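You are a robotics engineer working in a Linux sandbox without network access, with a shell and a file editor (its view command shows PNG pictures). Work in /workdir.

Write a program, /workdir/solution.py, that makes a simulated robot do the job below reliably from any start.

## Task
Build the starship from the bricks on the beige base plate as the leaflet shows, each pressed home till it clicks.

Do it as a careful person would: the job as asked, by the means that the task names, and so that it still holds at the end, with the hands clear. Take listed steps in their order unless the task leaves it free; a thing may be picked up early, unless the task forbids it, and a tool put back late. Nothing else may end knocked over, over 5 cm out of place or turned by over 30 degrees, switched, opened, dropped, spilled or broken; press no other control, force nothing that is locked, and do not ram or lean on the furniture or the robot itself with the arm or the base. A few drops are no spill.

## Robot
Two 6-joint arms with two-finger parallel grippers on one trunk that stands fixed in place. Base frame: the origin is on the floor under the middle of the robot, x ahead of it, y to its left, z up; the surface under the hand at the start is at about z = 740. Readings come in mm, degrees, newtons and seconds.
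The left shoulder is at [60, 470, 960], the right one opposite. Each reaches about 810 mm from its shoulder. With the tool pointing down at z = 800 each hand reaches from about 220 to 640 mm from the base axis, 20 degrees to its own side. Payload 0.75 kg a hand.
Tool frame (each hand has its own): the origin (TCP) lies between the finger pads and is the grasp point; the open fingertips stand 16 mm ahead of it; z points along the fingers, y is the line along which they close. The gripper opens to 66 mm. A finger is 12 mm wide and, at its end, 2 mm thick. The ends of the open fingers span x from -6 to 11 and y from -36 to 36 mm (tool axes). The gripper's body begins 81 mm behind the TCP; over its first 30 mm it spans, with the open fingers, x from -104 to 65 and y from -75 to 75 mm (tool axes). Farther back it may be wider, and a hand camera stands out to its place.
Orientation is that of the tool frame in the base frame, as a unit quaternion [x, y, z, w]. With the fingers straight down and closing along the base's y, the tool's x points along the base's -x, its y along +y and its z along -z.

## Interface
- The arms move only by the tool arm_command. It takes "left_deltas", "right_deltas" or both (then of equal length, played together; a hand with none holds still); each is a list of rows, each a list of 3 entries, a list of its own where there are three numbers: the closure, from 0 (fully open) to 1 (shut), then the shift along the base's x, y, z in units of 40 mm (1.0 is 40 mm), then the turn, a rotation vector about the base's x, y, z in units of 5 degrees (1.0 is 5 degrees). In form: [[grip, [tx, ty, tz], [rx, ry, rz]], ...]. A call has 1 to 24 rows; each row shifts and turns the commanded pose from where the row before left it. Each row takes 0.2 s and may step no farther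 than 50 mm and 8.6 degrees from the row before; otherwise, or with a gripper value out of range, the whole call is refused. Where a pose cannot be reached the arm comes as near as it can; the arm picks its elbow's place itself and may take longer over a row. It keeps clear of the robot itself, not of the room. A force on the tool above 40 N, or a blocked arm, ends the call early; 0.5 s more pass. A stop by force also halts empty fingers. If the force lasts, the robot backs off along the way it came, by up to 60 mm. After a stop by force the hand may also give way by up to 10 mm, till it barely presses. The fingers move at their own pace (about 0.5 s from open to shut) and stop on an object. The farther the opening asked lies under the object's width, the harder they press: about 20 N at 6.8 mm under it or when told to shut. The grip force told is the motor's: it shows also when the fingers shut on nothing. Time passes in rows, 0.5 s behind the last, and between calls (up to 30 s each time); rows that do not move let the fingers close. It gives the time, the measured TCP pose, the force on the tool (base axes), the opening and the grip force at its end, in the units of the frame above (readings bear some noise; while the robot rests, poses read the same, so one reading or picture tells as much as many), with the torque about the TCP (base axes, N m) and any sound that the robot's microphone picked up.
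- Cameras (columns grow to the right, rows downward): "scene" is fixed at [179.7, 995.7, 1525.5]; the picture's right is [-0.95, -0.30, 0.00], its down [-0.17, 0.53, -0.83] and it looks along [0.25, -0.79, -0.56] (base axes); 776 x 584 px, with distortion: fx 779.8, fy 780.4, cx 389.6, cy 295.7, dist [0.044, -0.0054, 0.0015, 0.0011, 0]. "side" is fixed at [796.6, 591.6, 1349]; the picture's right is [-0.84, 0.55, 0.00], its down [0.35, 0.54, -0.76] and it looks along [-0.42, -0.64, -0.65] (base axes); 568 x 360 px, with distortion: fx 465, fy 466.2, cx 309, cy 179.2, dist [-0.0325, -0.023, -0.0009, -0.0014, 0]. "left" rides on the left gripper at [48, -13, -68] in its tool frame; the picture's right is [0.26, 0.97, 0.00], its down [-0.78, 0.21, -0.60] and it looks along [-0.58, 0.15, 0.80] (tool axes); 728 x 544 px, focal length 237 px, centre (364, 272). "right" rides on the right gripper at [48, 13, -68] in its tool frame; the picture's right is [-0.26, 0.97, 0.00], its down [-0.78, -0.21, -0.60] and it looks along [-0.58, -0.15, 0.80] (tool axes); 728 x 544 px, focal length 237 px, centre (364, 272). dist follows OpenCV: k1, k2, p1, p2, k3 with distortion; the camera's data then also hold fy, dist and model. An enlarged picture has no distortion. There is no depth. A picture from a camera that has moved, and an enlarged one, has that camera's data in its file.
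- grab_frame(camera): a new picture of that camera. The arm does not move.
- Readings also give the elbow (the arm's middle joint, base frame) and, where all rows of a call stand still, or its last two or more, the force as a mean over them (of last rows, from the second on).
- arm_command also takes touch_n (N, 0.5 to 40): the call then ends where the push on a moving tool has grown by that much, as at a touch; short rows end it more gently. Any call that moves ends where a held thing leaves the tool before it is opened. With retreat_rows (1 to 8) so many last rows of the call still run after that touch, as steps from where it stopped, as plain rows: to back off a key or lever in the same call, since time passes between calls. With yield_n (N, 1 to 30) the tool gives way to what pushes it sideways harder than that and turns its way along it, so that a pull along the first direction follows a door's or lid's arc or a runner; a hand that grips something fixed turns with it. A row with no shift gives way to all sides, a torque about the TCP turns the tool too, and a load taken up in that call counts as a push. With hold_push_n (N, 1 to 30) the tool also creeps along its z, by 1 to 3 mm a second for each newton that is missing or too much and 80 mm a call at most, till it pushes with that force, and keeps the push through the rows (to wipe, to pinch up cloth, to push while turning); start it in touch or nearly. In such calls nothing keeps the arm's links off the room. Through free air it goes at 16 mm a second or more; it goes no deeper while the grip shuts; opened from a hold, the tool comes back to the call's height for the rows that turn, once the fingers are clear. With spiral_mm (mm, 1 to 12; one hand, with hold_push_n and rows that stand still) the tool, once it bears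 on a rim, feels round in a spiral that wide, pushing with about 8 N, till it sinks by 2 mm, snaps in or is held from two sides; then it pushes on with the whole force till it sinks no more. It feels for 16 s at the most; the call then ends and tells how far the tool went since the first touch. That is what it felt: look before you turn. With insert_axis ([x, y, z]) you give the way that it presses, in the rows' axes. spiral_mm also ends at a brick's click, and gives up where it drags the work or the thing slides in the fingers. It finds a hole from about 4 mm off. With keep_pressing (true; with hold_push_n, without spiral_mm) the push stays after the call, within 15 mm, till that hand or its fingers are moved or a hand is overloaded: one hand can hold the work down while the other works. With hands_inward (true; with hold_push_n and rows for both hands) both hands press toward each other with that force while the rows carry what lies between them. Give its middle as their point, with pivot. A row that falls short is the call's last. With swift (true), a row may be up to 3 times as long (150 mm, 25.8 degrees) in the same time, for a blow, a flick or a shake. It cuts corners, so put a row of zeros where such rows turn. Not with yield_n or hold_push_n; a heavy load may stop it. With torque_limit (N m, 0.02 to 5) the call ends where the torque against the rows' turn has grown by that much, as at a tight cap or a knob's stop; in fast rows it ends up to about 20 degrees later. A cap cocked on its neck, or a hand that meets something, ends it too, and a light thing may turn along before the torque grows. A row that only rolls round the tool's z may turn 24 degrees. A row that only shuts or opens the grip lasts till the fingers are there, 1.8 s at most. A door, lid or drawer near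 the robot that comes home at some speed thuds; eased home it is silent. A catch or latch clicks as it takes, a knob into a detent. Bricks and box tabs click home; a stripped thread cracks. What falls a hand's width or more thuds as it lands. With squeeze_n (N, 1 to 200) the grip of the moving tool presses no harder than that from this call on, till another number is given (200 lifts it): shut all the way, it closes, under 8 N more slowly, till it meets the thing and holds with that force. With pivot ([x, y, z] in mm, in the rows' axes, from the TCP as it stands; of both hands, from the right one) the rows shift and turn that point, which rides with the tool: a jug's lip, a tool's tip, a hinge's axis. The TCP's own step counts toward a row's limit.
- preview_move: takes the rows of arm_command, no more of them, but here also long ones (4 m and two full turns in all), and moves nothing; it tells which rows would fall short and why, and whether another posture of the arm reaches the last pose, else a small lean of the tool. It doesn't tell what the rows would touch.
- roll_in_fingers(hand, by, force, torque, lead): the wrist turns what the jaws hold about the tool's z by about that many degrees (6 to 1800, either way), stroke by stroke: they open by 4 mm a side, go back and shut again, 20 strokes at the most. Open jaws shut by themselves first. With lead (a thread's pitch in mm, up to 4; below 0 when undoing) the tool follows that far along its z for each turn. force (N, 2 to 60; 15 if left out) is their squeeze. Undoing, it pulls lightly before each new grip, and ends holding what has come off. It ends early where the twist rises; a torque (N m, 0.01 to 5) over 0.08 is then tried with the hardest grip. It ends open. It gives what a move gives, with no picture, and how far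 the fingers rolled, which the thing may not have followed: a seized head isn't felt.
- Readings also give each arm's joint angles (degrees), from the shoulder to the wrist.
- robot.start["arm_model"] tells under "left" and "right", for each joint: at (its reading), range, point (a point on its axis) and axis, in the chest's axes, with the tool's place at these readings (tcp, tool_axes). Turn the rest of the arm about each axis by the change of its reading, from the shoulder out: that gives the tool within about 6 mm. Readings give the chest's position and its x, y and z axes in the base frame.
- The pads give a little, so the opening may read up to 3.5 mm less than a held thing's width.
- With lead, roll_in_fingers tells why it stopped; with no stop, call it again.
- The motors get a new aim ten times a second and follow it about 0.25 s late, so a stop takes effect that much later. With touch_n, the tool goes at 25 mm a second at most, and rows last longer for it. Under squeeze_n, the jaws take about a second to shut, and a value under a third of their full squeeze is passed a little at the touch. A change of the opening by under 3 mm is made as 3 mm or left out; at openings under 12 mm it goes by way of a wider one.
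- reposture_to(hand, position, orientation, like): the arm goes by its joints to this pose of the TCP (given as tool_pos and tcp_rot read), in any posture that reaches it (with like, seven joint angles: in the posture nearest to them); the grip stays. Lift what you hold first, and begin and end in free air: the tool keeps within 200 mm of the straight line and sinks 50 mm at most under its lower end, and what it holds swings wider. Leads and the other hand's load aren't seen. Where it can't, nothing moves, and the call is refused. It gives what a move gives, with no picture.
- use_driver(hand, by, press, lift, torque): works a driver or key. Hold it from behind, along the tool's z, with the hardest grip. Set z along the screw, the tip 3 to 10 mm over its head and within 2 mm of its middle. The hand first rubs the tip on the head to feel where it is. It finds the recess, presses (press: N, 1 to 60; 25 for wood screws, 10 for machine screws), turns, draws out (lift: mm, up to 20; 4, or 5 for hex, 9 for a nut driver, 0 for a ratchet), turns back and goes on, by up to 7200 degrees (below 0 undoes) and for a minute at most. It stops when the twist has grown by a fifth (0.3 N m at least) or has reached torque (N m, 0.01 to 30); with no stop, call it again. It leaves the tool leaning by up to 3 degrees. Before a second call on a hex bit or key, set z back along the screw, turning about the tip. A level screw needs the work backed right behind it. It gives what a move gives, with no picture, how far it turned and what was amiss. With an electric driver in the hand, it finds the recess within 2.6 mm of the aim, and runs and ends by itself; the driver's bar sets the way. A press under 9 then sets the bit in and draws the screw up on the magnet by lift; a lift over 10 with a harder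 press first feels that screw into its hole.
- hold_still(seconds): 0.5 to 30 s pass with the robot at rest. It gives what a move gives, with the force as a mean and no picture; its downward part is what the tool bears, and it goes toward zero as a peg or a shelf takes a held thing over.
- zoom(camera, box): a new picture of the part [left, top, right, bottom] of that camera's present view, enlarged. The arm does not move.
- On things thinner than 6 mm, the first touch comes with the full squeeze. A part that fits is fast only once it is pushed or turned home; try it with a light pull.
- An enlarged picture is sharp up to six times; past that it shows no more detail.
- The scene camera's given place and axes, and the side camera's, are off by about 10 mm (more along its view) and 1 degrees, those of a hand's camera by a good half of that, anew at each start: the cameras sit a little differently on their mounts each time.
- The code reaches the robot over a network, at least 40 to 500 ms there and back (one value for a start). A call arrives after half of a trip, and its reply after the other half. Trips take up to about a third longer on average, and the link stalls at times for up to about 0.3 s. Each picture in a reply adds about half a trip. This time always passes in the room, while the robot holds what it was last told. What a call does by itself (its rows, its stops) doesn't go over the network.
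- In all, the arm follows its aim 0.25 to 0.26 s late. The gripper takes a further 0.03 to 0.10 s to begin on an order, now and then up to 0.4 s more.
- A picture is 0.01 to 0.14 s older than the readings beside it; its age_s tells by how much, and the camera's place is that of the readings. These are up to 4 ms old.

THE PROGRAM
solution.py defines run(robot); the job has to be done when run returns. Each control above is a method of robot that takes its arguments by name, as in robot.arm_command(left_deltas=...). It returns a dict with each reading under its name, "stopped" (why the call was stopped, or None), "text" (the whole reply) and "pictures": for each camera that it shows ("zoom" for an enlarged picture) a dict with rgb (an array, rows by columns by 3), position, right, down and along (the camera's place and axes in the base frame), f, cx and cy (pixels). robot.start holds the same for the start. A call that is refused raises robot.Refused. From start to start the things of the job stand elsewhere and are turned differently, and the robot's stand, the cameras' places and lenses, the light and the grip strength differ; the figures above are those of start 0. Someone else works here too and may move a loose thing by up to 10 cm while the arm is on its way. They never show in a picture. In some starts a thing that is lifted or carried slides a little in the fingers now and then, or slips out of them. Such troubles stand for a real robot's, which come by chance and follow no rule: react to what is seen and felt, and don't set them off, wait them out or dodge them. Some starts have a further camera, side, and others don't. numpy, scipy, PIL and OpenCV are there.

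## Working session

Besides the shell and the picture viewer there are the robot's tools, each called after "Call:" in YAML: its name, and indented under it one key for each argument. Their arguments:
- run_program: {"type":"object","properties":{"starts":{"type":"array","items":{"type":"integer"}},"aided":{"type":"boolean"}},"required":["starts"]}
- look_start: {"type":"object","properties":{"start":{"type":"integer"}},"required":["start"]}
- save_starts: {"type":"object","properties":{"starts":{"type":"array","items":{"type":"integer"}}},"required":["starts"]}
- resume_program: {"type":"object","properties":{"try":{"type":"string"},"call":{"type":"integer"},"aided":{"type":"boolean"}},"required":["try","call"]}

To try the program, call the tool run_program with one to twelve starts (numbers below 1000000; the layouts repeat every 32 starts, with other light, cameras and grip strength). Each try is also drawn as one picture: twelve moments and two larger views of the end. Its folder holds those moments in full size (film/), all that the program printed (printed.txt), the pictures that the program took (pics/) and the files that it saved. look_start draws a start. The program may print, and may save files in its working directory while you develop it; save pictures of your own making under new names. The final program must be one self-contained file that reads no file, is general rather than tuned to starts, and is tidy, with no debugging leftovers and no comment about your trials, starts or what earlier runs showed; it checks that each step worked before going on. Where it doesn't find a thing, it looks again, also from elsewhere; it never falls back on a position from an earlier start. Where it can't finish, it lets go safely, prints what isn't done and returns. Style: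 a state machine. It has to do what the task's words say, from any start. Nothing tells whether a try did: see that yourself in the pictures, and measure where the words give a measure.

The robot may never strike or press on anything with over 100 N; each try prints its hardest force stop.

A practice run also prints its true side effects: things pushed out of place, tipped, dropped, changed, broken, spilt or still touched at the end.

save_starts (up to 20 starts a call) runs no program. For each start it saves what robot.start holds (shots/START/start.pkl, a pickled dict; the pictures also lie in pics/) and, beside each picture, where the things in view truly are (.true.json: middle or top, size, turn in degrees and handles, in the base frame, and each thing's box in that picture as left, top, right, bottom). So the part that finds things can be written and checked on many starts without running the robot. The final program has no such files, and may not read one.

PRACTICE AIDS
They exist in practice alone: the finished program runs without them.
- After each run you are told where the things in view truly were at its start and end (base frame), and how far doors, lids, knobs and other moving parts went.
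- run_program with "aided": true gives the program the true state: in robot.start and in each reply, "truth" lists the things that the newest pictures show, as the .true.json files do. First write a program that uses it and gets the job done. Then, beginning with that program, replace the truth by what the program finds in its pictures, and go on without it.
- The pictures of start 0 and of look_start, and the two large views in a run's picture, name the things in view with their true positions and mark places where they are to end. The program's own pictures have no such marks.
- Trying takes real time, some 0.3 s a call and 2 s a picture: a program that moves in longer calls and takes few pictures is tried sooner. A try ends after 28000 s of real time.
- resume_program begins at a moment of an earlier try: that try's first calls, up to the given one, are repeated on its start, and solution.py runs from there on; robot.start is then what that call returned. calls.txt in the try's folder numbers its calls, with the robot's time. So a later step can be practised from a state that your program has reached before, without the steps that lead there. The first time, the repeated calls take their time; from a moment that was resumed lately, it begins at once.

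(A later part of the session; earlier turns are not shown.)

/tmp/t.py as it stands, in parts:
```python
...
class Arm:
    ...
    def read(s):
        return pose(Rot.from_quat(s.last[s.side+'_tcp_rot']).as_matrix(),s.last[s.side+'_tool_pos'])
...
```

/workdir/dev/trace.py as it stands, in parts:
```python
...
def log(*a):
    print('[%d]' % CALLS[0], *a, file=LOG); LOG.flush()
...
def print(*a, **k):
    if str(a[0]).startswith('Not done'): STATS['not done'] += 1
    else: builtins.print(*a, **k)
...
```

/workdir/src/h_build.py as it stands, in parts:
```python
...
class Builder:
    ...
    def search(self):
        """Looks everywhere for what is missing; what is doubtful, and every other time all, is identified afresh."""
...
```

View /tmp/v.png

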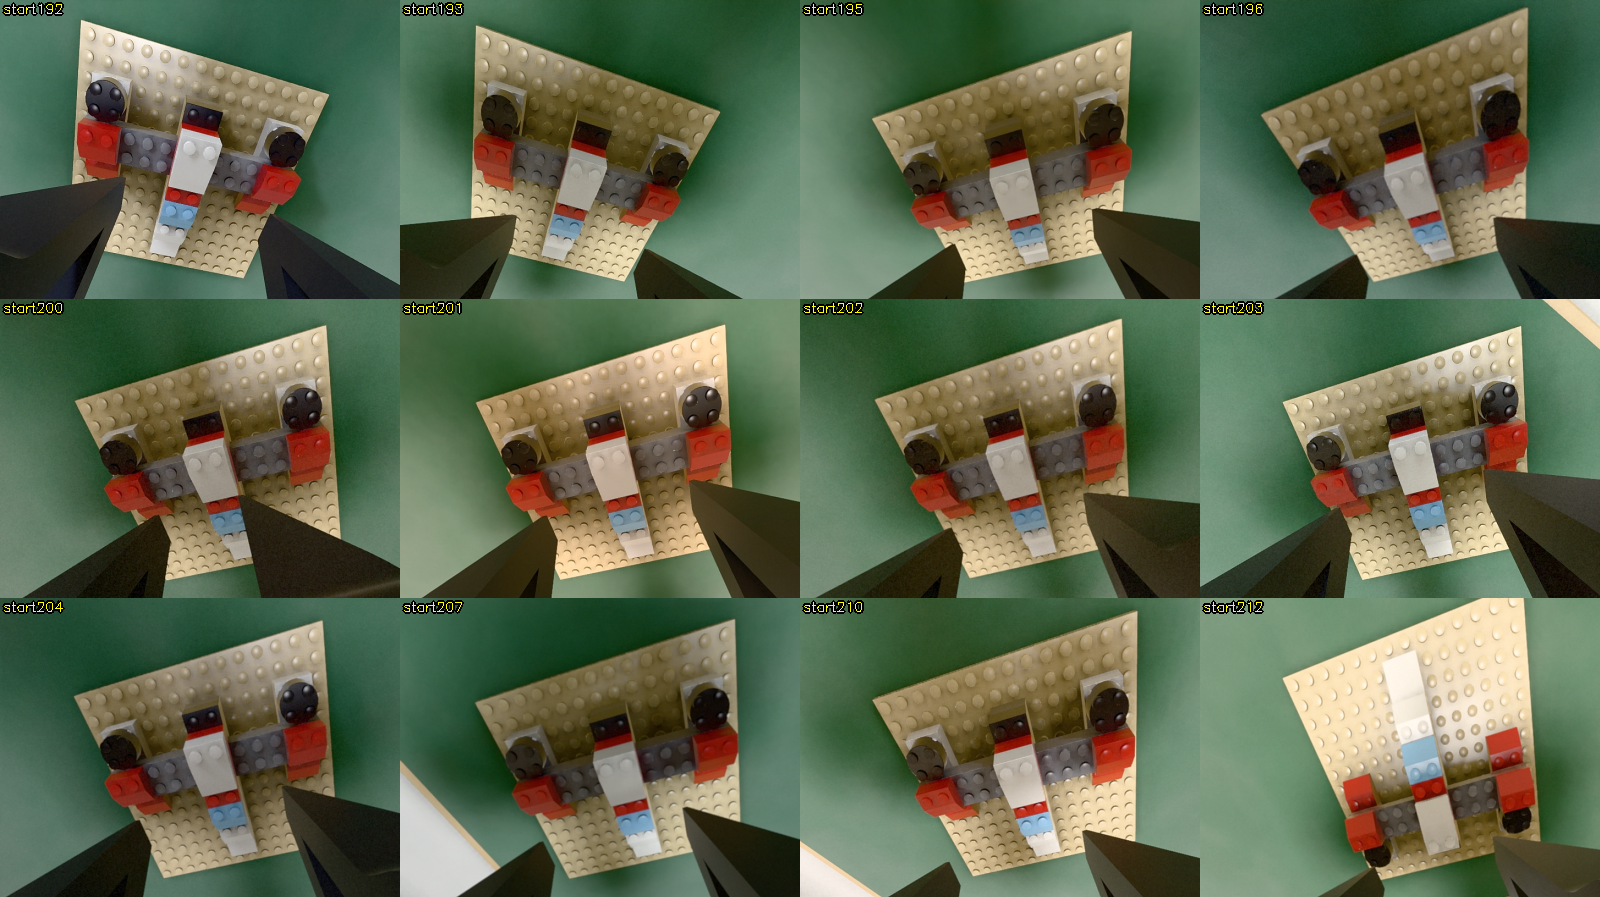

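```bash
cd /workdir; cat > /tmp/w/odd.py <<'EOF'
import re,sys
for d in sys.argv[1:]:
    L=open('runs/'+d+'/log.txt').read().split('\n')
    for i,l in enumerate(L):
        if 'ACCEPT' in l and "{'click': 1, 'pop': 0}" not in l:
            j=max(k for k in range(i) if ' LAND ' in L[k])
            print('==',d, l)
            n=0
            for x in L[j:i+1]:
                if not re.search('settle|text|resync|hold True|TAMP|push 0',x):
                    n+=1
                    if n<34 or 'HEARD' in x or 'tamping' in x: print(x[:150])
EOF
python3 /tmp/w/odd.py 041_start192 041_start203 041_start201 035_start75 035_start90; python3 - <<'EOF'
import glob,re
for d in sorted(glob.glob('/workdir/runs/041_start*')):
    t=open(d+'/log.txt').read()
    h=' '.join(re.findall(r'HEARD (.*)',t))
    print(d[-8:],h.count('click'),h.count('pop'),h.count('thud'))
EOF
```

```text
== 041_start192 [775] ACCEPT t=1288 {'click': 1, 'pop': 1}
[631] LAND t=1034 
[635]    land     out [2.27 2.11] h 1.41 rot [9.  7.1 0.1]  b 0.84 pl 0.87 0.96 [ 0.   0.2 -0.2 -0.1] Fz 3.9
[636]       slide meant [-1.4 -1.2] got [-0.1 -1.6 -0.6] joints [  8  13 -11 -12  44   8]
[638]    hook     out [2.46 0.00] h 0.87 rot [ 9.5  6.9 -0.1]  b 0.84 pl 0.87 0.95 [-0.3  0.5 -0.1  0. ] Fz 1.6
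[639]       slide meant [-3.4 -0.9] got [-3.1  0.2 -1.4] joints [ 38   4  16 -10 -60   5]
[641]    hook     out [-0.18 -0.08] h 0.42 rot [8.3 4.5 0. ]  b 0.72 pl 0.87 0.95 [-0.   0.4 -0.  -0.2] Fz 7.0
[644]    level    out [-0.13 0.04] h 1.20 rot [-0.6  0.  -0. ] mid h 1.15 mis 0.22 b 0.72 pl 0.88 0.95 [-0.3  1.9  0.2 -0. ] Fz -1.5
[645]    push 15 F [2.8, -2.4, 10.2]
[647]    press    out [-0.13 0.02] h 1.06 rot [-0.6 -0.  -0.1] mid h 1.00 mis 0.13 b 0.72 pl 0.88 0.95 [ 0.3 -0.4  0.3 -0. ] Fz 10.2
[648]    push 21 F [3.9, -5.0, 17.4]
[650]    press    out [-0.13 0.01] h 1.00 rot [-0.7 -0.4 -0.1] mid h 0.81 mis 0.06 b 0.72 pl 0.88 0.95 [ 0.  -0.1 -0.  -0. ] Fz 17.4
[651]    push 2 F [0.8, -1.0, -1.6]
[651] RELEASE t=1060 
[654]    verify   out [0.06 -0.03] h 1.37 rot [-0.5 -0.7 -0. ] mid h 1.05 mis 0.06 b 0.72 pl 0.84 0.85 [-0.1  0.5 -0.2  0. ] Fz -3.5
[654]    tamping 1/4 at [-0.  -0.   6.5] tilt 10 turn [-2.6  2.4  0.5]
[659]    push 24 F [-0.5, -0.9, 21.7]
[660]      HEARD pop
[660]    wiggle F [-0.3, -0.9, 26.2]
[661]      HEARD click
[661]    push 33 F [2.1, -2.2, 32.3]
[665]    verify   out [0.03 -0.01] h 0.07 rot [ 0.2 -0.2 -0. ] mid h 0.02 mis 0.47 b 0.72 pl 0.84 0.86 [ 1.   0.4 -0.  -0.4] Fz -1.1
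[665]    tamping 2/10 at [-18.8   0.    6.5] tilt 10 turn [-2.6  1.2 -0.1]
[670]    push 33 F [2.4, -2.9, 33.5]
[671]    wiggle F [1.8, -3.3, 34.1]
[672]      STOPPED stopped in row 3 (left hand): the force on the tool passed its limit at 47 N (the readings are from after the 
[672]    push 46 F [3.1, -3.4, 1.4]
[678]    verify   out [-0.01 0.01] h -0.05 rot [ 0.3 -0.  -0.1] mid h -0.04 mis 0.45 b 0.72 pl 0.85 0.87 [0.  0.2 0.  0.1] Fz -0.7
[678]    tamping 3/10 at [18.8  0.   6.5] tilt 10 turn [-2.6  1.5  0.4]
[682]    push 33 F [-0.2, -0.5, 30.6]
[683]    wiggle F [1.7, -1.9, 34.1]
[684]      STOPPED stopped in row 3 (left hand): the force on the tool passed its limit at 52 N (the readings are from after the 
[684]    push 46 F [2.6, -2.1, 3.3]
[690]    verify   out [-0.00 0.02] h -0.02 rot [ 0.2 -0.1 -0.1] mid h -0.02 mis 0.46 b 0.72 pl 0.85 0.87 [-0.1  0.3 -0.   0.1] Fz -1.2
[690]    tamping 4/10 at [-0.  -0.   6.5] tilt 10 turn [-2.6  1.2  0.5]
[702]    tamping 5/10 at [16.  17.4 -3.1] tilt -10 turn [17.3  7.3 89.5]
[714]    tamping 6/10 at [ 16.  -13.3  -3.1] tilt 10 turn [-3.6 -0.6 90.1]
[726]    tamping 7/10 at [-24.   17.4  -3.1] tilt -10 turn [17.3  7.1 90.5]
[739]    tamping 8/10 at [-24.  -24.   -3.1] tilt 10 turn [-3.4 -0.8 90.2]
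[752]    tamping 9/10 at [-24.  -14.6  -3.1] tilt 10 turn [-4.  -0.6 90.1]
[763]    tamping 10/10 at [-24.  -33.4  -3.1] tilt 10 turn [-3.6 -0.8 89.9]
== 041_start192 [957] ACCEPT t=1596 {'click': 2, 'pop': 1}
[931] LAND t=1558 
[935]    land     out [2.97 1.25] h 0.87 rot [-9.1  6.7 -0.1]  b 0.95 pl 0.79 0.87 [-0.2 -0.2 -0.2 -0. ] Fz 9.9
[936]       slide meant [-3.9 -2.2] got [-4.  -2.7 -0. ] joints [ 34   6 -17   3  95  -3]
[938]    hook     out [0.04 -0.12] h 0.78 rot [-8.9  7.6 -0.3]  b 0.95 pl 0.80 0.88 [-1.1 -1.3  0.1 -0.2] Fz 6.9
[941]    level    out [0.10 -0.01] h 1.25 rot [-0.2 -0.5  0. ] mid h 1.23 mis 0.26 b 0.95 pl 0.78 0.84 [ 1.  -1.1  0.1  0.1] Fz -1.5
[942]    push 15 F [6.5, -5.6, 14.0]
[944]    press    out [0.08 -0.03] h 1.03 rot [-0.5 -0.6 -0.1] mid h 1.03 mis 0.09 b 0.95 pl 0.78 0.84 [-0.3  0.3  0.1  0.3] Fz 14.0
[945]      HEARD click
[945]    push 21 F [6.1, -5.9, 18.5]
[946]      HEARD pop
[946]    push 2 F [3.8, -3.5, 1.1]
[946] RELEASE t=1580 
[949]    verify   out [-0.11 0.11] h 0.33 rot [ 0.6 -0.4  0.4] mid h 0.25 mis 0.44 b 0.95 pl 0.79 0.86 [-0.9  4.1 -0.2 -0.3] Fz -3.4
[949]    tamping 1/8 at [-2.7  0.   6.5] tilt 10 turn [0.8 0.  0. ]
[953]      HEARD click
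[953]    push 24 F [6.1, -4.8, 23.2]
[957]    verify   out [-0.34 -0.60] h 0.81 rot [-1.3  0.3 -1.4] mid h 0.94 mis 0.69 b 0.95 pl 0.79 0.86 [ 2.  -1.2 -0.2 -0.1] Fz -1.3
[957] ACCEPT t=1596 {'click': 2, 'pop': 1}
== 041_start203 [1085] ACCEPT t=1695 {'click': 1, 'pop': 1}
[948] LAND t=1466 
[952]    land     out [1.90 2.21] h 0.77 rot [-8.8  6.6  0.1]  b 0.70 pl 0.73 0.79 [ 0.  -0.2 -0.  -0. ] Fz 7.3
[953]       slide meant [-2.8 -3.1] got [-3.8 -4.1 -0.1] joints [-45  11 -27  17 125 -16]
[955]    hook     out [0.11 -0.11] h 0.56 rot [-8.8  7.7 -0. ]  b 0.70 pl 0.71 0.78 [-2.  -1.7  0.1 -0.4] Fz 3.6
[958]    level    out [0.21 -0.07] h 1.38 rot [-0.  -0.6 -0.1] mid h 1.25 mis 0.37 b 0.70 pl 0.69 0.74 [ 2.4 -0.7  0.5  0.1] Fz -2.1
[959]    push 15 F [1.5, 1.5, 13.0]
[961]    press    out [0.21 -0.02] h 1.05 rot [-0.2 -0.4  0. ] mid h 0.96 mis 0.19 b 0.70 pl 0.69 0.74 [-1.1  0.4 -0.3 -0.1] Fz 13.0
[962]    push 21 F [4.6, 3.9, 16.4]
[964]    press    out [0.21 -0.04] h 1.02 rot [-0.1 -0.4 -0. ] mid h 0.93 mis 0.17 b 0.70 pl 0.70 0.75 [-0.   0.  -0.1  0. ] Fz 16.4
[965]    push 2 F [2.8, 2.3, -0.1]
[965] RELEASE t=1490 
[968]    verify   out [-0.09 -0.01] h 1.10 rot [-0.4  0.3 -0. ] mid h 1.20 mis 0.02 b 0.70 pl 0.72 0.78 [ 0.5  0.2  0.1 -0. ] Fz -2.2
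[968]    tamping 1/4 at [0.  0.  6.5] tilt 10 turn [-0.2  0.  -0. ]
[974]    push 24 F [4.5, 3.6, 19.8]
[975]      HEARD pop, click
[975]    wiggle F [-1.1, -0.3, 18.6]
[979]    verify   out [-0.02 -0.05] h -0.20 rot [-0.4  0.4 -0. ] mid h -0.09 mis 0.48 b 0.70 pl 0.73 0.80 [-2.8 -0.1 -0.   0.4] Fz -1.1
[979]    tamping 2/10 at [-9.4  0.   6.5] tilt 10 turn [-0.2 -0.3  0.1]
[984]    push 33 F [6.5, 5.1, 27.3]
[985]      STOPPED stopped in row 8 (right hand): the force on the tool passed its limit at 40 N (the readings are from after the
[985]    wiggle F [1.6, 0.2, 4.2]
[991]    verify   out [-0.03 -0.05] h -0.24 rot [-0.6  0.5  0. ] mid h -0.08 mis 0.48 b 0.70 pl 0.74 0.81 [-3.6  0.8  0.   0.2] Fz -0.3
[991]    tamping 3/10 at [9.4 0.  6.5] tilt 10 turn [-0.1 -0.5  0.1]
[997]    push 33 F [2.2, 1.9, 25.6]
[998]    wiggle F [-1.3, 0.3, 28.2]
[999]      STOPPED stopped in row 3 (right hand): the force on the tool passed its limit at 47 N (the readings are from after the
[999]    push 46 F [1.2, 1.5, -0.4]
[1005]    verify   out [0.02 0.01] h -0.23 rot [-0.4  0.1  0.1] mid h -0.17 mis 0.45 b 0.70 pl 0.73 0.81 [-2.6  0.  -0.   0. ] Fz -1.3
[1005]    tamping 4/10 at [0.  0.  6.5] tilt 10 turn [-0.3 -0.2 -0.4]
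[1010]    push 33 F [5.8, 4.0, 30.8]
[1011]    wiggle F [2.6, 3.8, 29.3]
[1012]      STOPPED stopped in row 3 (right hand): the force on the tool passed its limit at 42 N (the readings are from after the
[1012]    push 46 F [1.8, 1.3, 0.6]
[1018]    tamping 5/10 at [20.   0.  -3.1] tilt 10 turn [-0.1 -0.4 -0.3]
[1028]    tamping 6/10 at [24.7  0.  -3.1] tilt 10 turn [-0.2 -0.3 -0.3]
[1037]    tamping 7/10 at [  0.  -24.   -3.1] tilt -10 turn [  0.7  22.1 -89.3]
[1049]    tamping 8/10 at [  0.  -42.8  -3.1] tilt -10 turn [  0.4  21.9 -89.1]
[1062]    tamping 9/10 at [ 0.  24.  -3.1] tilt -10 turn [  0.1  21.8 -88.9]
[1074]    tamping 10/10 at [ 0.  42.8 -3.1] tilt -10 turn [  0.1  21.8 -89.2]
== 041_start201 [1199] ACCEPT t=1716 {'click': 0, 'pop': 0}
[1146] LAND t=1651 
[1150]    land     out [2.28 0.52] h 2.07 rot [9.1 6.9 0. ]  b 0.96 pl 0.82 0.88 [-0.1 -0.2 -0.2  0. ] Fz 7.8
[1151]       slide meant [-1.4  0.4] got [-2.9  1.8 -0.9] joints [  4  -7  34 -13  39  11]
[1153]    hook     out [-0.08 2.24] h 1.07 rot [8.7 7.4 0.1]  b 0.96 pl 0.82 0.88 [-0.5  0.1  0.1 -0.1] Fz 2.6
[1154]       slide meant [-0.9 -3.1] got [ 0.6 -2.1 -0.1] joints [ 19 -10  19  -4 -69  -1]
[1156]    hook     out [0.74 -0.05] h 1.06 rot [8.9 6.9 0.3]  b 0.96 pl 0.83 0.88 [-0.2  0.2 -0.1  0. ] Fz 5.1
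[1157]       slide meant [-1.6 -0.9] got [-2.4 -0.1  0.2] joints [ 19 -12  19 -13  25  13]
[1159]    hook     out [-0.02 -0.17] h 1.07 rot [8.6 7.2 0.4]  b 0.96 pl 0.82 0.88 [-1.7  0.   0.2 -0. ] Fz 1.8
[1162]    level    out [-0.04 -0.17] h 1.31 rot [ 0.4 -0.5  0.2] mid h 1.31 mis 0.17 b 0.96 pl 0.82 0.88 [ 0.7 -0.7 -0.  -0. ] Fz 5.2
[1163]    push 15 F [6.2, 3.2, 13.3]
[1165]    press    out [-0.05 -0.15] h 0.38 rot [ 0.5 -0.5  0.2] mid h 0.38 mis 0.44 b 0.96 pl 0.82 0.88 [ 0.1 -0.2 -0.2 -0. ] Fz 13.3
[1166]    push 21 F [6.8, 5.0, 17.4]
[1168]    press    out [-0.04 -0.15] h 0.15 rot [ 0.6 -0.6  0.2] mid h 0.14 mis 0.57 b 0.96 pl 0.82 0.88 [-0.  -0.1 -0.2 -0.1] Fz 17.4
[1169]    push 2 F [5.2, 2.5, 1.3]
[1169] RELEASE t=1676 
[1172]    verify   out [-1.35 -0.35] h 3.10 rot [-0.   0.6 -0.2] mid h 3.15 mis 0.58 b 0.96 pl 0.81 0.90 [-0.2  0.1  0.7  0.1] Fz -3.0
[1172]    tamping 1/2 at [-2.7  0.   6.5] tilt 10 turn [-0.8 -9.8  0.2]
[1177]    push 24 F [6.7, 4.8, 20.9]
[1178]    wiggle F [3.0, 2.4, 23.9]
[1179]    push 33 F [6.0, 5.2, 29.0]
[1180]    wiggle F [4.6, 4.5, 34.1]
[1184]    verify   out [-0.95 -0.62] h 2.38 rot [2.  0.3 0.2] mid h 2.59 mis 0.63 b 0.96 pl 0.81 0.88 [-2.1  1.9 -0.2 -0.5] Fz 0.2
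[1184]    tamping 2/2 at [-2.7  0.   6.5] tilt -10 turn [ 0.6  9.9 -0.4]
[1191]    push 33 F [6.5, 4.9, 31.9]
[1192]    wiggle F [3.6, 3.1, 34.5]
[1193]      STOPPED stopped in row 3 (right hand): the force on the tool passed its limit at 49 N (the readings are from after the
[1193]    push 46 F [-6.8, -5.1, 0.4]
[1199]    verify   out [-1.68 -0.47] h 3.96 rot [-0.6  1.  -0.4] mid h 3.99 mis 0.64 b 0.96 pl 0.81 0.89 [ 0.3 -0.3 -0.1 -0.1] Fz -0.6
[1199] ACCEPT t=1716 {'click': 0, 'pop': 0}
== 035_start75 [1243] ACCEPT t=2337 {'click': 1, 'pop': 1}
[1098] LAND t=2061 
[1102]    land     out [0.42 1.36] h 0.66 rot [-9.2  7.1 -0.1]  b 0.87 pl 0.79 0.85 [ 0.6  0.2 -0.2 -0. ] Fz 6.7
[1103]       slide meant [-1.3 -2.3] got [-0.4 -1.1 -0.1] joints [-12  19 -37   9  52   2]
[1105]    hook     out [0.93 0.78] h 0.64 rot [-9.1  7.4 -0.4]  b 0.87 pl 0.78 0.83 [-0.9 -0.5 -0.1  0. ] Fz 10.8
[1106]       slide meant [-1.8 -1.7] got [-2.  -0.4  0.3] joints [-4 -7  7  5 46 28]
[1108]    hook     out [0.00 -0.06] h 0.61 rot [-9.1  7.9 -0.7]  b 0.87 pl 0.79 0.84 [-1.   0.4  0.3 -0. ] Fz 5.0
[1111]    level    out [0.05 0.00] h 1.30 rot [ 0.2 -0.3  0.2] mid h 1.22 mis 0.24 b 0.87 pl 0.77 0.77 [ 1.2  0.1  0.2 -0.1] Fz 0.1
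[1112]    push 15 F [1.4, 1.6, 11.0]
[1114]    press    out [0.03 0.03] h 1.17 rot [ 0.3 -0.1  0.3] mid h 1.11 mis 0.15 b 0.87 pl 0.76 0.77 [-1.4 -0.2 -0.2 -0. ] Fz 11.0
[1115]    push 21 F [5.0, 4.4, 18.7]
[1117]    press    out [0.02 0.01] h 1.11 rot [ 0.3 -0.2  0.3] mid h 1.04 mis 0.10 b 0.87 pl 0.76 0.77 [-0.4  0.  -0.1 -0. ] Fz 18.7
[1118]    push 2 F [3.5, 1.6, 2.1]
[1118] RELEASE t=2095 
[1121]    verify   out [-0.06 0.11] h 1.32 rot [ 0.7 -0.5  0.2] mid h 1.15 mis 0.05 b 0.87 pl 0.77 0.80 [-0.1 -0.3  0.2 -0. ] Fz -2.6
[1121]    tamping 1/4 at [0.  0.  6.5] tilt 10 turn [-0.3 -0.3 -0.1]
[1126]    push 24 F [5.7, 4.7, 19.4]
[1127]      HEARD pop, click
[1127]    wiggle F [2.6, 2.9, 17.9]
[1131]    verify   out [-0.06 0.12] h 0.07 rot [ 0.3 -0.   0.2] mid h 0.04 mis 0.52 b 0.87 pl 0.76 0.81 [-1.2  0.3  0.   0.2] Fz -0.7
[1131]    tamping 2/10 at [-9.4  0.   6.5] tilt 10 turn [-0.1 -0.   0.3]
[1137]    push 33 F [6.6, 6.1, 31.8]
[1138]    wiggle F [1.2, 2.4, 28.2]
[1139]      STOPPED stopped in row 3 (right hand): the force on the tool passed its limit at 48 N (the readings are from after the
[1139]    push 46 F [1.2, 0.6, 3.1]
[1145]    verify   out [-0.12 0.13] h 0.06 rot [0.5 0.3 0.1] mid h 0.08 mis 0.57 b 0.87 pl 0.76 0.80 [-1.7  0.2  0.2 -0.1] Fz -0.2
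[1145]    tamping 3/10 at [9.4 0.  6.5] tilt 10 turn [-0.2 -0.3 -0.1]
[1150]    push 33 F [2.9, 2.3, 31.6]
[1151]    wiggle F [0.2, 1.0, 31.5]
[1152]      STOPPED stopped in row 3 (right hand): the force on the tool passed its limit at 43 N (the readings are from after the
[1152]    push 46 F [0.3, 1.0, 3.5]
[1158]    verify   out [-0.06 0.17] h -0.01 rot [0.8 0.3 0.2] mid h -0.00 mis 0.55 b 0.87 pl 0.77 0.82 [-0.5  0.2 -0.2 -0.1] Fz -1.1
[1158]    tamping 4/10 at [0.  0.  6.5] tilt 10 turn [-0.  -0.4 -0.2]
[1166]    push 33 F [6.9, 5.9, 33.8]
[1174]    tamping 5/10 at [20.   0.  -3.1] tilt 10 turn [-0.1 -0.3 -0. ]
[1184]    tamping 6/10 at [24.7  0.  -3.1] tilt 10 turn [-0.1 -0.3  0.2]
[1195]    tamping 7/10 at [  0.  -24.   -3.1] tilt -10 turn [  1.   22.  -89.2]
[1208]    tamping 8/10 at [  0.  -42.8  -3.1] tilt -10 turn [  0.8  22.1 -88.9]
[1220]    tamping 9/10 at [ 0.  24.  -3.1] tilt -10 turn [  0.9  21.9 -89. ]
[1231]    tamping 10/10 at [ 0.  42.8 -3.1] tilt -10 turn [-22.6   0.7  89. ]
== 035_start90 [736] ACCEPT t=1055 {'click': 1, 'pop': 1}
[583] LAND t=833 
[587]    land     out [1.69 -0.10] h 0.83 rot [-9.3 -7.1 -0.1]  b 0.85 pl 0.85 0.93 [ 0.2 -0.1 -0.   0. ] Fz 8.0
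[588]       slide meant [-2.6 -0.9] got [-0.7 -0.8  0.9] joints [ -8   4 -28  -1  40  16]
[590]    hook     out [1.57 -0.76] h 1.71 rot [-9.2 -7.2  0.2]  b 0.85 pl 0.85 0.94 [-0.6 -0.1 -0.  -0. ] Fz 5.1
[591]       slide meant [-0.7  1.7] got [ 0.5  2.3 -0.2] joints [ 16  25 -49  22  90   3]
[593]    hook     out [2.18 1.34] h 1.69 rot [-8.8 -7.7  0.3]  b 0.85 pl 0.85 0.94 [-0.1  0.2 -0.2  0. ] Fz 5.1
[594]       slide meant [-1.3 -0.4] got [-0.7 -1.2 -0.1] joints [-16   6 -11   6   1 -10]
[596]    hook     out [1.46 -0.14] h 1.53 rot [-8.7 -7.6  0.5]  b 0.85 pl 0.84 0.94 [ 0.1  0.3  0.1 -0.1] Fz 2.0
[597]       slide meant [-0.6  1. ] got [-1.4  1.1 -0.5] joints [  0  -1  12  -4  28 -12]
[599]    hook     out [0.10 1.16] h 0.78 rot [-8.5 -8.   0.3]  b 0.85 pl 0.85 0.94 [-0.1 -0.1  0.2  0.1] Fz 5.9
[600]       slide meant [-1.  -2.1] got [-0.  -1.5 -0.3] joints [-15   8 -10  11 -19  11]
[602]    hook     out [0.01 -0.13] h 0.73 rot [-8.6 -7.7  0.3]  b 0.85 pl 0.85 0.94 [ 0.1 -0.1 -0.3  0.3] Fz 4.9
[605]    level    out [0.07 -0.11] h 0.68 rot [-0.7 -0.2 -0. ] mid h 0.83 mis 0.10 b 0.80 pl 0.84 0.83 [ 1.  -1.4  0.3  0. ] Fz 5.4
[606]    push 15 F [0.2, -1.2, 12.7]
[608]    press    out [0.10 -0.11] h 0.67 rot [-0.7 -0.1 -0. ] mid h 0.78 mis 0.09 b 0.80 pl 0.84 0.83 [-0.1 -0.1  0.   0.1] Fz 12.7
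[609]    push 2 F [2.2, -3.1, 0.2]
[609] RELEASE t=857 
[612]    verify   out [-0.04 -0.15] h 0.79 rot [-1.  -0.5 -0. ] mid h 1.06 mis 0.15 b 0.80 pl 0.84 0.85 [ 0.4 -1.1 -0.1 -0.1] Fz -3.8
[612]    tamping 1/4 at [-0.  -0.   6.5] tilt 10 turn [-10.    0.9   0.1]
[617]    push 24 F [0.8, -3.2, 18.8]
[618]      HEARD pop
[618]    wiggle F [2.5, -3.6, 21.0]
[619]      HEARD click
[619]    push 33 F [3.4, -3.5, 31.1]
[622]      travel miss [-1.2  1.  -5.9  0.3  0.3  0.2] joints [ 44.  45.  64.   5.  72. -50.]
[623]    verify   out [-0.07 -0.17] h -0.07 rot [-0.5 -0.4  0. ] mid h 0.12 mis 0.40 b 0.80 pl 0.84 0.86 [-0.   0.1  0.1 -0.1] Fz 1.0
[623]    tamping 2/10 at [-18.8   0.    6.5] tilt 10 turn [-9.7  0.2  0.4]
[629]    push 33 F [7.4, -6.7, 32.6]
[630]    wiggle F [2.5, -2.8, 34.3]
[631]      STOPPED stopped in row 3 (left hand): the force on the tool passed its limit at 50 N (the readings are from after the 
[631]    push 46 F [-0.1, 0.5, 3.0]
[637]    verify   out [-0.10 -0.06] h 0.03 rot [-0.4 -0.3 -0.1] mid h 0.17 mis 0.39 b 0.80 pl 0.84 0.86 [-0.3  0.5  0.2 -0.2] Fz -0.2
[637]    tamping 3/10 at [18.8 -0.   6.5] tilt -10 turn [10.3 -1.2  0. ]
[650]    tamping 4/10 at [-0.  -0.   6.5] tilt 10 turn [-9.5  0.2  0.3]
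[665]    tamping 5/10 at [16.  17.4 -3.1] tilt -10 turn [ 8.8  7.8 89.9]
[677]    tamping 6/10 at [ 16.  -13.3  -3.1] tilt 10 turn [-7.7 -7.6 90. ]
[688]    tamping 7/10 at [-24.   17.4  -3.1] tilt -10 turn [ 8.9  6.8 89.9]
[700]    tamping 8/10 at [-24.  -24.   -3.1] tilt 10 turn [-7.8 -7.4 89.9]
[712]    tamping 9/10 at [-24.  -14.6  -3.1] tilt 10 turn [-7.6 -7.9 90.1]
[723]    tamping 10/10 at [-24.  -33.4  -3.1] tilt 10 turn [-7.7 -7.8 89.9]
start192 20 2 0
start193 19 0 0
start195 25 5 0
start196 19 0 0
start200 20 1 0
start201 18 0 0
start202 19 0 0
start203 19 1 0
start204 19 0 0
start207 19 0 0
start210 19 0 0
start212 19 0 0
```

```bash
cd /workdir; python3 /tmp/w/odd.py 041_start195 041_start200; for s in 195; do grep -n "HEARD\|ACCEPT\|GRASP" runs/041_start$s/log.txt | cut -c1-110 | tail -50; done
```

```text
== 041_start195 [1097] ACCEPT t=1589 {'click': 3, 'pop': 1}
[1079] LAND t=1567 
[1083]    land     out [1.66 1.85] h 1.04 rot [ 8.9 -7.1 -0.4]  b 0.96 pl 0.76 0.74 [-0.7 -0.8 -0.1  0.1] Fz 8.8
[1084]       slide meant [-2.6 -2.8] got [-1.8 -4.4  0.1] joints [  39    7   -7  -27 -101   69]
[1086]    hook     out [-0.01 -0.14] h 1.01 rot [ 9.3 -8.  -0.3]  b 0.96 pl 0.77 0.74 [-0.2 -2.4  0.1 -0.3] Fz 6.3
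[1089]    level    out [0.03 -0.12] h 0.96 rot [ 0.2 -0.4 -0.2] mid h 1.02 mis 0.10 b 0.96 pl 0.79 0.86 [-1.6 -1.2 -0.3  0.1] Fz 5.8
[1090]      HEARD pop, click
[1090]    push 15 F [3.6, 4.2, 14.2]
[1092]    press    out [0.05 -0.09] h 0.64 rot [ 0.1 -0.4 -0.2] mid h 0.69 mis 0.22 b 0.96 pl 0.79 0.85 [-0.2 -0.2 -0.1  0. ] Fz 14.2
[1093]      HEARD click, click
[1093]    push 21 F [-1.9, -1.1, 17.7]
[1094]    push 2 F [-6.1, -5.1, 0.0]
[1094] RELEASE t=1586 
[1097]    verify   out [-0.20 -0.18] h -0.15 rot [-0.1 -0.8 -0. ] mid h -0.09 mis 0.30 b 0.96 pl 0.79 0.85 [ 0.2  0.4  0.3 -0.3] Fz -3.1
[1097] ACCEPT t=1589 {'click': 3, 'pop': 1}
== 041_start195 [1285] ACCEPT t=1861 {'click': 5, 'pop': 4}
[1196] LAND t=1744 
[1200]    land     out [1.89 0.91] h 0.79 rot [ 9.   6.8 -0.2]  b 0.88 pl 0.78 0.83 [-0.1 -0.1 -0.3  0.1] Fz 6.2
[1201]       slide meant [-2.8 -1.8] got [-3.5 -3.1  0.1] joints [ 49  -8  11 -13  11  10]
[1203]    hook     out [0.14 -0.14] h 0.70 rot [ 8.8  6.9 -0.3]  b 0.88 pl 0.76 0.81 [-1.8 -2.   0.2  0.5] Fz 7.2
[1204]      HEARD pop, click, pop, click
[1206]    level    out [0.24 0.02] h 1.04 rot [ 0.4 -0.4  0.1] mid h 1.01 mis 0.24 b 0.88 pl 0.75 0.78 [ 0.3 -4.2  0.4 -0.1] Fz 4.1
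[1207]    push 15 F [6.1, 5.5, 12.0]
[1209]    press    out [0.22 0.01] h 1.05 rot [ 0.4 -0.5  0.1] mid h 1.02 mis 0.23 b 0.88 pl 0.75 0.77 [ 0.1 -0.1 -0.2  0. ] Fz 12.0
[1210]      HEARD pop
[1210]    push 21 F [2.3, 1.2, 16.2]
[1212]    press    out [0.22 0.02] h 0.99 rot [ 0.5 -0.5  0.1] mid h 0.96 mis 0.18 b 0.88 pl 0.75 0.78 [-0.1 -0.1 -0.   0. ] Fz 16.2
[1213]    push 2 F [4.8, 3.7, 0.6]
[1213] RELEASE t=1763 
[1214]      HEARD click
[1214]    DRAG 15.2 8.6 [ -0.  -24.4   0.6  -0.4  -0.1   7.9]
[1215]      HEARD pop
[1218]    verify   out [-0.24 -0.00] h 1.93 rot [ 0.2 -1.3 -0. ] mid h 1.75 mis 0.13 b 0.88 pl 0.75 0.79 [ 0.   0.7 -1.6  0.2] Fz -3.5
[1218]    tamping 1/10 at [0.  0.  3.9] tilt 10 turn [-0.4  0.2 -0.1]
[1223]    push 24 F [5.9, 4.9, 23.0]
[1224]      HEARD click
[1224]    wiggle F [3.1, 2.1, 24.0]
[1228]    verify   out [-0.34 -0.14] h 0.88 rot [ 0.  -0.9  0. ] mid h 0.75 mis 0.49 b 0.88 pl 0.76 0.79 [-1.7  0.6 -0.  -0.3] Fz -1.5
[1228]    tamping 2/10 at [-4.7  0.   6.1] tilt 10 turn [ 0.5 -0.2 -0.6]
[1233]      STOPPED stopped in row 3 (right hand): the force on the tool passed its limit at 40 N (the readings are from after the
[1233]    push 33 F [-1.7, -2.5, 3.8]
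[1239]    verify   out [-0.34 -0.09] h 0.91 rot [ 0.2 -0.9  0.1] mid h 0.79 mis 0.45 b 0.88 pl 0.76 0.81 [-1.3  0.2  0.  -0.2] Fz -1.2
[1239]    tamping 3/10 at [4.7 0.  1.7] tilt 10 turn [ 0.5 -0.3 -0.4]
[1244]    push 33 F [9.5, 6.8, 31.7]
[1245]    wiggle F [5.6, 5.8, 35.5]
[1246]      STOPPED stopped in row 3 (right hand): the force on the tool passed its limit at 45 N (the readings are from after the
[1246]    push 46 F [-0.4, -0.5, 5.9]
[1252]    verify   out [-0.27 -0.05] h 0.79 rot [ 0. -1.  0.] mid h 0.63 mis 0.46 b 0.88 pl 0.76 0.81 [-2.2  1.2  0.1 -0.3] Fz -0.8
[1252]    tamping 4/10 at [0.  0.  3.9] tilt 10 turn [ 0.8 -0.5 -0.8]
[1265]    tamping 5/10 at [13.4  0.  -3.1] tilt 10 turn [ 0.7 -0.3 -0.4]
[1276]    tamping 6/10 at [25.3  0.  -3.1] tilt 10 turn [ 0.8 -0.5 -0.6]
[1281]      HEARD click
== 041_start200 [853] ACCEPT t=1263 {'click': 2, 'pop': 1}
[747] LAND t=1104 
[751]    land     out [1.69 1.91] h -0.63 rot [-8.8 -6.7  0.2]  b 0.78 pl 0.62 0.76 [ 0.1 -0.2 -0.  -0.1] Fz 3.5
[752]       slide meant [-2.6 -2.8] got [-2.8 -1.1 -0.1] joints [-45   4  -9  28 -43 -33]
[754]    hook     out [-0.64 0.87] h -0.59 rot [-8.3 -6.8 -0.2]  b 0.78 pl 0.60 0.73 [-0.5 -0.  -0.1  0.2] Fz 6.7
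[755]       slide meant [1.5 0. ] got [1.  0.4 0.1] joints [ 15   1  -7  -2  30 -20]
[757]    hook     out [0.07 1.39] h -0.63 rot [-8.4 -6.6  0.1]  b 0.78 pl 0.63 0.75 [ 0.3 -0.2  0.2 -0. ] Fz 3.7
[758]       slide meant [-1.  -2.3] got [-0.9 -2.  -0.1] joints [-31   0   1  12   2   2]
[760]    hook     out [-0.72 0.39] h -0.61 rot [-8.5 -6.7 -0.5]  b 0.78 pl 0.62 0.74 [-0.1 -1.  -0.2  0.1] Fz 4.4
[761]      HEARD pop
[763]    level    out [-0.55 -0.24] h 0.25 rot [ 0.4 -0.5  0.6] mid h 0.26 mis 0.11 b 0.65 pl 0.70 0.79 [-2.5  1.1 -0.1  0.4] Fz 6.3
[764]    push 15 F [3.9, 3.3, 12.7]
[766]    press    out [-0.54 -0.24] h -0.11 rot [ 0.4 -0.5  0.6] mid h -0.10 mis 0.17 b 0.65 pl 0.70 0.78 [-0.   0.  -0.2 -0. ] Fz 12.7
[767]      HEARD click
[767]    push 21 F [2.1, 1.3, 16.9]
[769]    press    out [-0.47 -0.26] h -0.75 rot [ 0.5 -0.4  0.6] mid h -0.76 mis 0.68 b 0.65 pl 0.70 0.79 [ 0.3 -0.3  0.1 -0. ] Fz 16.9
[770]    push 2 F [-2.9, -2.8, 0.1]
[770] RELEASE t=1130 
[773]    verify   out [0.02 0.20] h 0.44 rot [ 1.2 -1.4  0.5] mid h 0.45 mis 0.40 b 0.65 pl 0.75 0.82 [0.1 0.4 0.2 0. ] Fz -3.2
[773]    tamping 1/8 at [0.  0.  6.5] tilt 10 turn [-0.4 -5.   0.5]
[778]    push 24 F [4.8, 3.4, 23.0]
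[779]    wiggle F [3.4, 3.0, 22.5]
[780]    push 33 F [6.1, 3.3, 29.7]
[781]    wiggle F [2.5, 2.3, 33.4]
[785]    verify   out [0.02 0.30] h 0.45 rot [ 1.2 -1.7  0.5] mid h 0.50 mis 0.48 b 0.65 pl 0.73 0.80 [ 1.1 -0.8  0.1 -0.8] Fz -1.8
[785]    tamping 2/8 at [0.  0.  6.5] tilt 10 turn [ 0.3 -5.6  0.1]
[790]    push 33 F [9.7, 7.2, 29.2]
[791]    wiggle F [0.7, 0.7, 35.3]
[792]      STOPPED stopped in row 2 (right hand): the force on the tool passed its limit at 49 N (the readings are from after the
[792]    push 46 F [-0.2, -0.9, 0.9]
[798]    verify   out [0.04 0.27] h 0.36 rot [ 1.3 -1.5  0.6] mid h 0.37 mis 0.50 b 0.65 pl 0.74 0.80 [ 1.2 -0.9 -0.3 -0.5] Fz -0.5
[798]    tamping 3/8 at [16.  16.   6.5] tilt -10 turn [-13.9   8.9  90.2]
[805]    push 24 F [-0.9, -3.9, 20.7]
[806]    wiggle F [1.9, -0.6, 21.4]
[810]    tamping 4/8 at [16.  -2.8  6.5] tilt -10 turn [-13.7   8.8  90.5]
[821]    tamping 5/8 at [16.  34.8  6.5] tilt -10 turn [-13.8   8.7  90.6]
[833]    tamping 6/8 at [29.3  0.  -3.1] tilt 10 turn [ 0.2 -5.9  0.9]
[844]    tamping 7/8 at [ 0.  40.   6.5] tilt 10 turn [ 0.  -5.4  0.8]
[848]      HEARD click
413:[522]      HEARD click
417:[526] ACCEPT t=744 {'click': 1, 'pop': 0}
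421:[530] GRASP t=754 grey 2x6 for 6 at [479.  71. 754.]: left cost 10.3 tilt 10 heading -92 twist 0 opening 2
447:[574] GRASP t=856 grey 2x6 for 6 at [363. -32. 754.]: right cost 2.0 tilt 5 heading 72 twist 0 opening 24 
473:[610]      HEARD click
477:[614] ACCEPT t=902 {'click': 1, 'pop': 0}
481:[616] GRASP t=907 white 2x3 for 7 at [ 337. -104.  754.]: right cost 2.3 tilt 5 heading 38 twist 0 opening
510:[661]      HEARD click
515:[665] ACCEPT t=963 {'click': 1, 'pop': 0}
519:[669] GRASP t=972 black 2x2 for 7 at [435. 134. 754.]: left cost 10.1 tilt 0 heading -40 twist 0 opening 2
532:[689] GRASP t=1007 black 2x2 for 7 at [382. -21. 754.]: right cost 3.7 tilt 0 heading 27 twist 0 opening 2
562:[731]      HEARD click
567:[735] ACCEPT t=1063 {'click': 1, 'pop': 0}
571:[737] GRASP t=1069 white 2x2 slope for 8 at [ 369. -142.  754.]: right cost 5.8 tilt 15 heading 78 twist 0
592:[765]      HEARD click
597:[769] ACCEPT t=1107 {'click': 1, 'pop': 0}
601:[771] GRASP t=1113 black round for 9 at [ 576. -449.  739.]: right cost 35.9 tilt 0 heading -1 twist 0 ope
613:[789] GRASP t=1146 black round for 9 at [383. -45. 754.]: right cost 3.3 tilt 0 heading 30 twist 0 opening
636:[819]      HEARD click
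641:[823] ACCEPT t=1185 {'click': 1, 'pop': 0}
646:[827] GRASP t=1195 black round for 9 at [477. 139. 754.]: left cost 11.7 tilt 0 heading -10 twist 0 openin
658:[847] GRASP t=1236 black round for 9 at [382.  15. 754.]: right cost 5.9 tilt 9 heading 60 twist 0 opening
681:[877]      HEARD click
686:[881] ACCEPT t=1277 {'click': 1, 'pop': 0}
691:[885] GRASP t=1287 red 2x4 for 10 at [586. 112. 754.]: left cost 13.1 tilt 25 heading -66 twist 0 opening 
703:[905] GRASP t=1324 red 2x4 for 10 at [382.  -8. 754.]: right cost 1.5 tilt 4 heading 92 twist 0 opening 24
757:[968]      HEARD click
761:[972] ACCEPT t=1401 {'click': 1, 'pop': 0}
766:[976] GRASP t=1412 blue 2x2 slope for 11 at [549.  20. 754.]: left cost 16.4 tilt 30 heading -31 twist 0 o
778:[998] GRASP t=1449 blue 2x2 slope for 11 at [383. -20. 754.]: right cost 4.5 tilt 10 heading -13 twist 0 o
807:[1036]      HEARD click
811:[1039] ACCEPT t=1496 {'click': 1, 'pop': 0}
815:[1043] GRASP t=1507 red 2x2 slope for 12 at [299.  93. 745.]: left cost 7.3 tilt 0 heading 2 twist 0 openi
827:[1064] GRASP t=1547 red 2x2 slope for 12 at [380. -16. 754.]: right cost 0.8 tilt 0 heading 105 twist 0 op
844:[1090]      HEARD pop, click
849:[1093]      HEARD click, click
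855:[1097] ACCEPT t=1589 {'click': 3, 'pop': 1}
860:[1101] GRASP t=1599 red 2x2 slope for 12 at [636. 211. 745.]: left cost 17.4 tilt 29 heading -69 twist 0 o
872:[1122] GRASP t=1638 red 2x2 slope for 12 at [382.  -8. 754.]: right cost 4.5 tilt 10 heading 0 twist 0 ope
892:[1151]      HEARD click
897:[1155] ACCEPT t=1677 {'click': 1, 'pop': 0}
901:[1159] GRASP t=1687 white 2x3 slope for 13 at [504. 295. 745.]: left cost 8.5 tilt 0 heading 45 twist 0 op
914:[1183] GRASP t=1727 white 2x3 slope for 13 at [382.  16. 754.]: right cost 2.6 tilt 10 heading 30 twist 0 
929:[1204]      HEARD pop, click, pop, click
936:[1210]      HEARD pop
943:[1214]      HEARD click
945:[1215]      HEARD pop
951:[1224]      HEARD click
995:[1281]      HEARD click
999:[1285] ACCEPT t=1861 {'click': 5, 'pop': 4}
```

```bash
cd /workdir; cat > /tmp/w/drift.py <<'EOF'
import glob,re,numpy as np
for d in sorted(glob.glob('runs/039_start*')+glob.glob('runs/041_start*')+glob.glob('runs/035_start*')):
    t=open(d+'/log.txt').read()
    m=re.search(r'home \[(.*?)\]',t)
    if not m: continue
    h=np.array(m.group(1).split(),float)[[0,1,5]]
    D=np.array([x.split() for x in re.findall(r'CHOOSE.*drift \[(.*?)\]',t)],float)
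    tot=D+h
    r=np.hypot(tot[:,0],tot[:,1])
    print(d[5:],'home',h,'end %.0f mm %.0f deg'%(r[-1],tot[-1,2]),'max %.0f mm %.0f deg'%(r.max(),np.abs(tot[:,2]).max()),'max step %.0f'%np.hypot(*np.diff(D[:,:2],axis=0).T).max(),'drags',t.count('DRAG'))
EOF
python3 /tmp/w/drift.py; sed -n 988,999p runs/041_start195/log.txt | cut -c1-140; grep -n -A8 "tamping 7/8" runs/041_start200/log.txt | cut -c1-140
```

```text
035_start64 home [0. 0. 0.] end 3 mm 0 deg max 26 mm 6 deg max step 23 drags 1
035_start66 home [-17.  17.   0.] end 38 mm 0 deg max 40 mm 3 deg max step 20 drags 3
035_start68 home [-17. -17.   0.] end 17 mm -0 deg max 37 mm 18 deg max step 44 drags 4
035_start75 home [0. 0. 0.] end 15 mm 1 deg max 56 mm 7 deg max step 57 drags 1
035_start76 home [0. 0. 0.] end 4 mm -1 deg max 23 mm 4 deg max step 24 drags 2
035_start77 home [0. 0. 0.] end 21 mm 6 deg max 21 mm 6 deg max step 20 drags 1
035_start79 home [-17. -17.   0.] end 27 mm 4 deg max 29 mm 4 deg max step 24 drags 1
035_start82 home [-17. -17. -15.] end 26 mm -14 deg max 60 mm 17 deg max step 37 drags 4
035_start84 home [-17. -17.   8.] end 35 mm 8 deg max 42 mm 8 deg max step 23 drags 3
035_start85 home [0. 0. 0.] end 7 mm -3 deg max 22 mm 5 deg max step 21 drags 2
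035_start90 home [0. 0. 0.] end 2 mm -0 deg max 23 mm 4 deg max step 23 drags 2
035_start92 home [-17. -17.   0.] end 34 mm 3 deg max 45 mm 4 deg max step 27 drags 2
039_start130 home [-17.  17.   0.] end 19 mm 5 deg max 56 mm 6 deg max step 33 drags 3
039_start133 home [-17. -17.   0.] end 18 mm 1 deg max 58 mm 3 deg max step 33 drags 2
039_start134 home [0. 0. 0.] end 11 mm -1 deg max 22 mm 2 deg max step 26 drags 1
039_start135 home [0. 0. 0.] end 18 mm -4 deg max 18 mm 5 deg max step 9 drags 1
039_start141 home [0. 0. 0.] end 10 mm 4 deg max 12 mm 4 deg max step 12 drags 1
039_start142 home [0. 0. 0.] end 20 mm -2 deg max 20 mm 2 deg max step 9 drags 1
039_start147 home [-17. -17.   0.] end 23 mm 1 deg max 30 mm 1 deg max step 26 drags 2
039_start152 home [-17. -17.   0.] end 20 mm -2 deg max 28 mm 2 deg max step 24 drags 1
039_start158 home [-17.  17.   0.] end 18 mm -2 deg max 30 mm 2 deg max step 23 drags 3
039_start159 home [0. 0. 0.] end 2 mm -2 deg max 20 mm 5 deg max step 18 drags 2
039_start176 home [-17. -17.   0.] end 22 mm -0 deg max 26 mm 5 deg max step 24 drags 2
039_start177 home [0. 0. 0.] end 5 mm 5 deg max 8 mm 5 deg max step 7 drags 0
041_start192 home [0. 0. 0.] end 8 mm 8 deg max 13 mm 8 deg max step 5 drags 0
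041_start193 home [0. 0. 0.] end 15 mm 2 deg max 24 mm 2 deg max step 26 drags 1
041_start195 home [0. 0. 0.] end 9 mm -1 deg max 19 mm 8 deg max step 25 drags 1
041_start196 home [-17. -17.   0.] end 20 mm 0 deg max 40 mm 1 deg max step 23 drags 3
041_start200 home [0. 0. 0.] end 11 mm -1 deg max 21 mm 1 deg max step 20 drags 2
041_start201 home [0. 0. 0.] end 8 mm -8 deg max 8 mm 8 deg max step 7 drags 0
041_start202 home [-17. -17.   0.] end 26 mm -0 deg max 26 mm 5 deg max step 26 drags 3
041_start203 home [0. 0. 0.] end 15 mm 1 deg max 17 mm 1 deg max step 10 drags 1
041_start204 home [0. 0. 0.] end 14 mm -1 deg max 22 mm 4 deg max step 22 drags 2
041_start207 home [-17. -17.   0.] end 9 mm 1 deg max 31 mm 3 deg max step 23 drags 3
041_start210 home [-17. -17. -15.] end 29 mm -12 deg max 34 mm 14 deg max step 24 drags 2
041_start212 home [-17. -17.   8.] end 33 mm 5 deg max 35 mm 8 deg max step 25 drags 2
[1271]    push 24 F [5.3, 5.9, 23.6]
[1272]    wiggle F [3.5, 2.2, 24.6]
[1273]    push 0 F [0.0, 1.4, 0.2]
[1276]    verify   out [-0.37 -0.12] h 0.94 rot [ 0.1 -0.9 -0. ] mid h 0.81 mis 0.48 b 0.88 pl 0.76 0.80 [-1.1  0.8 -0.1 -0.1] Fz -0.3
[1276] TAMP t=1848 
[1276]    tamping 6/10 at [25.3  0.  -3.1] tilt 10 turn [ 0.8 -0.5 -0.6]
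[1279]    settle True 1 [ 0.3  0.  -0.9  0.7  0.1 -0.1]
[1281]      HEARD click
[1281]    push 24 F [5.2, 5.4, 20.2]
[1282]    push 0 F [-4.2, -3.9, 1.7]
[1285]    verify   out [-0.32 -0.08] h 0.83 rot [ 0.1 -0.9  0. ] mid h 0.69 mis 0.49 b 0.88 pl 0.76 0.80 [ 0.5 -0.3  0.2 -0.1] Fz -0.6
[1285] ACCEPT t=1861 {'click': 5, 'pop': 4}
575:[844]    tamping 7/8 at [ 0.  40.   6.5] tilt 10 turn [ 0.  -5.4  0.8]
576-[847]    settle True 1 [-0.3  0.6 -0.2  0.5  0.2 -0. ]
577-[848]      HEARD click
578-[849]    push 24 F [3.2, 2.3, 22.8]
579-[850]    push 0 F [-2.6, -1.9, -0.9]
580-[853]    verify   out [0.04 0.33] h 0.47 rot [ 0.9 -1.6 -0. ] mid h 0.53 mis 0.49 b 0.65 pl 0.74 0.81 [-0.1  0.1  0.1 -0. ] Fz -2.1
581-[853] ACCEPT t=1263 {'click': 2, 'pop': 1}
582-[853] CHOOSE t=1263 built 13, loose 6 drift [11.9 11.5 -0.5]
583-[853] INSPECT t=1263 black round for 9 at [481.  84. 754.]: left cost 10.3 tilt 4 heading -40 twist 0 opening 25
```

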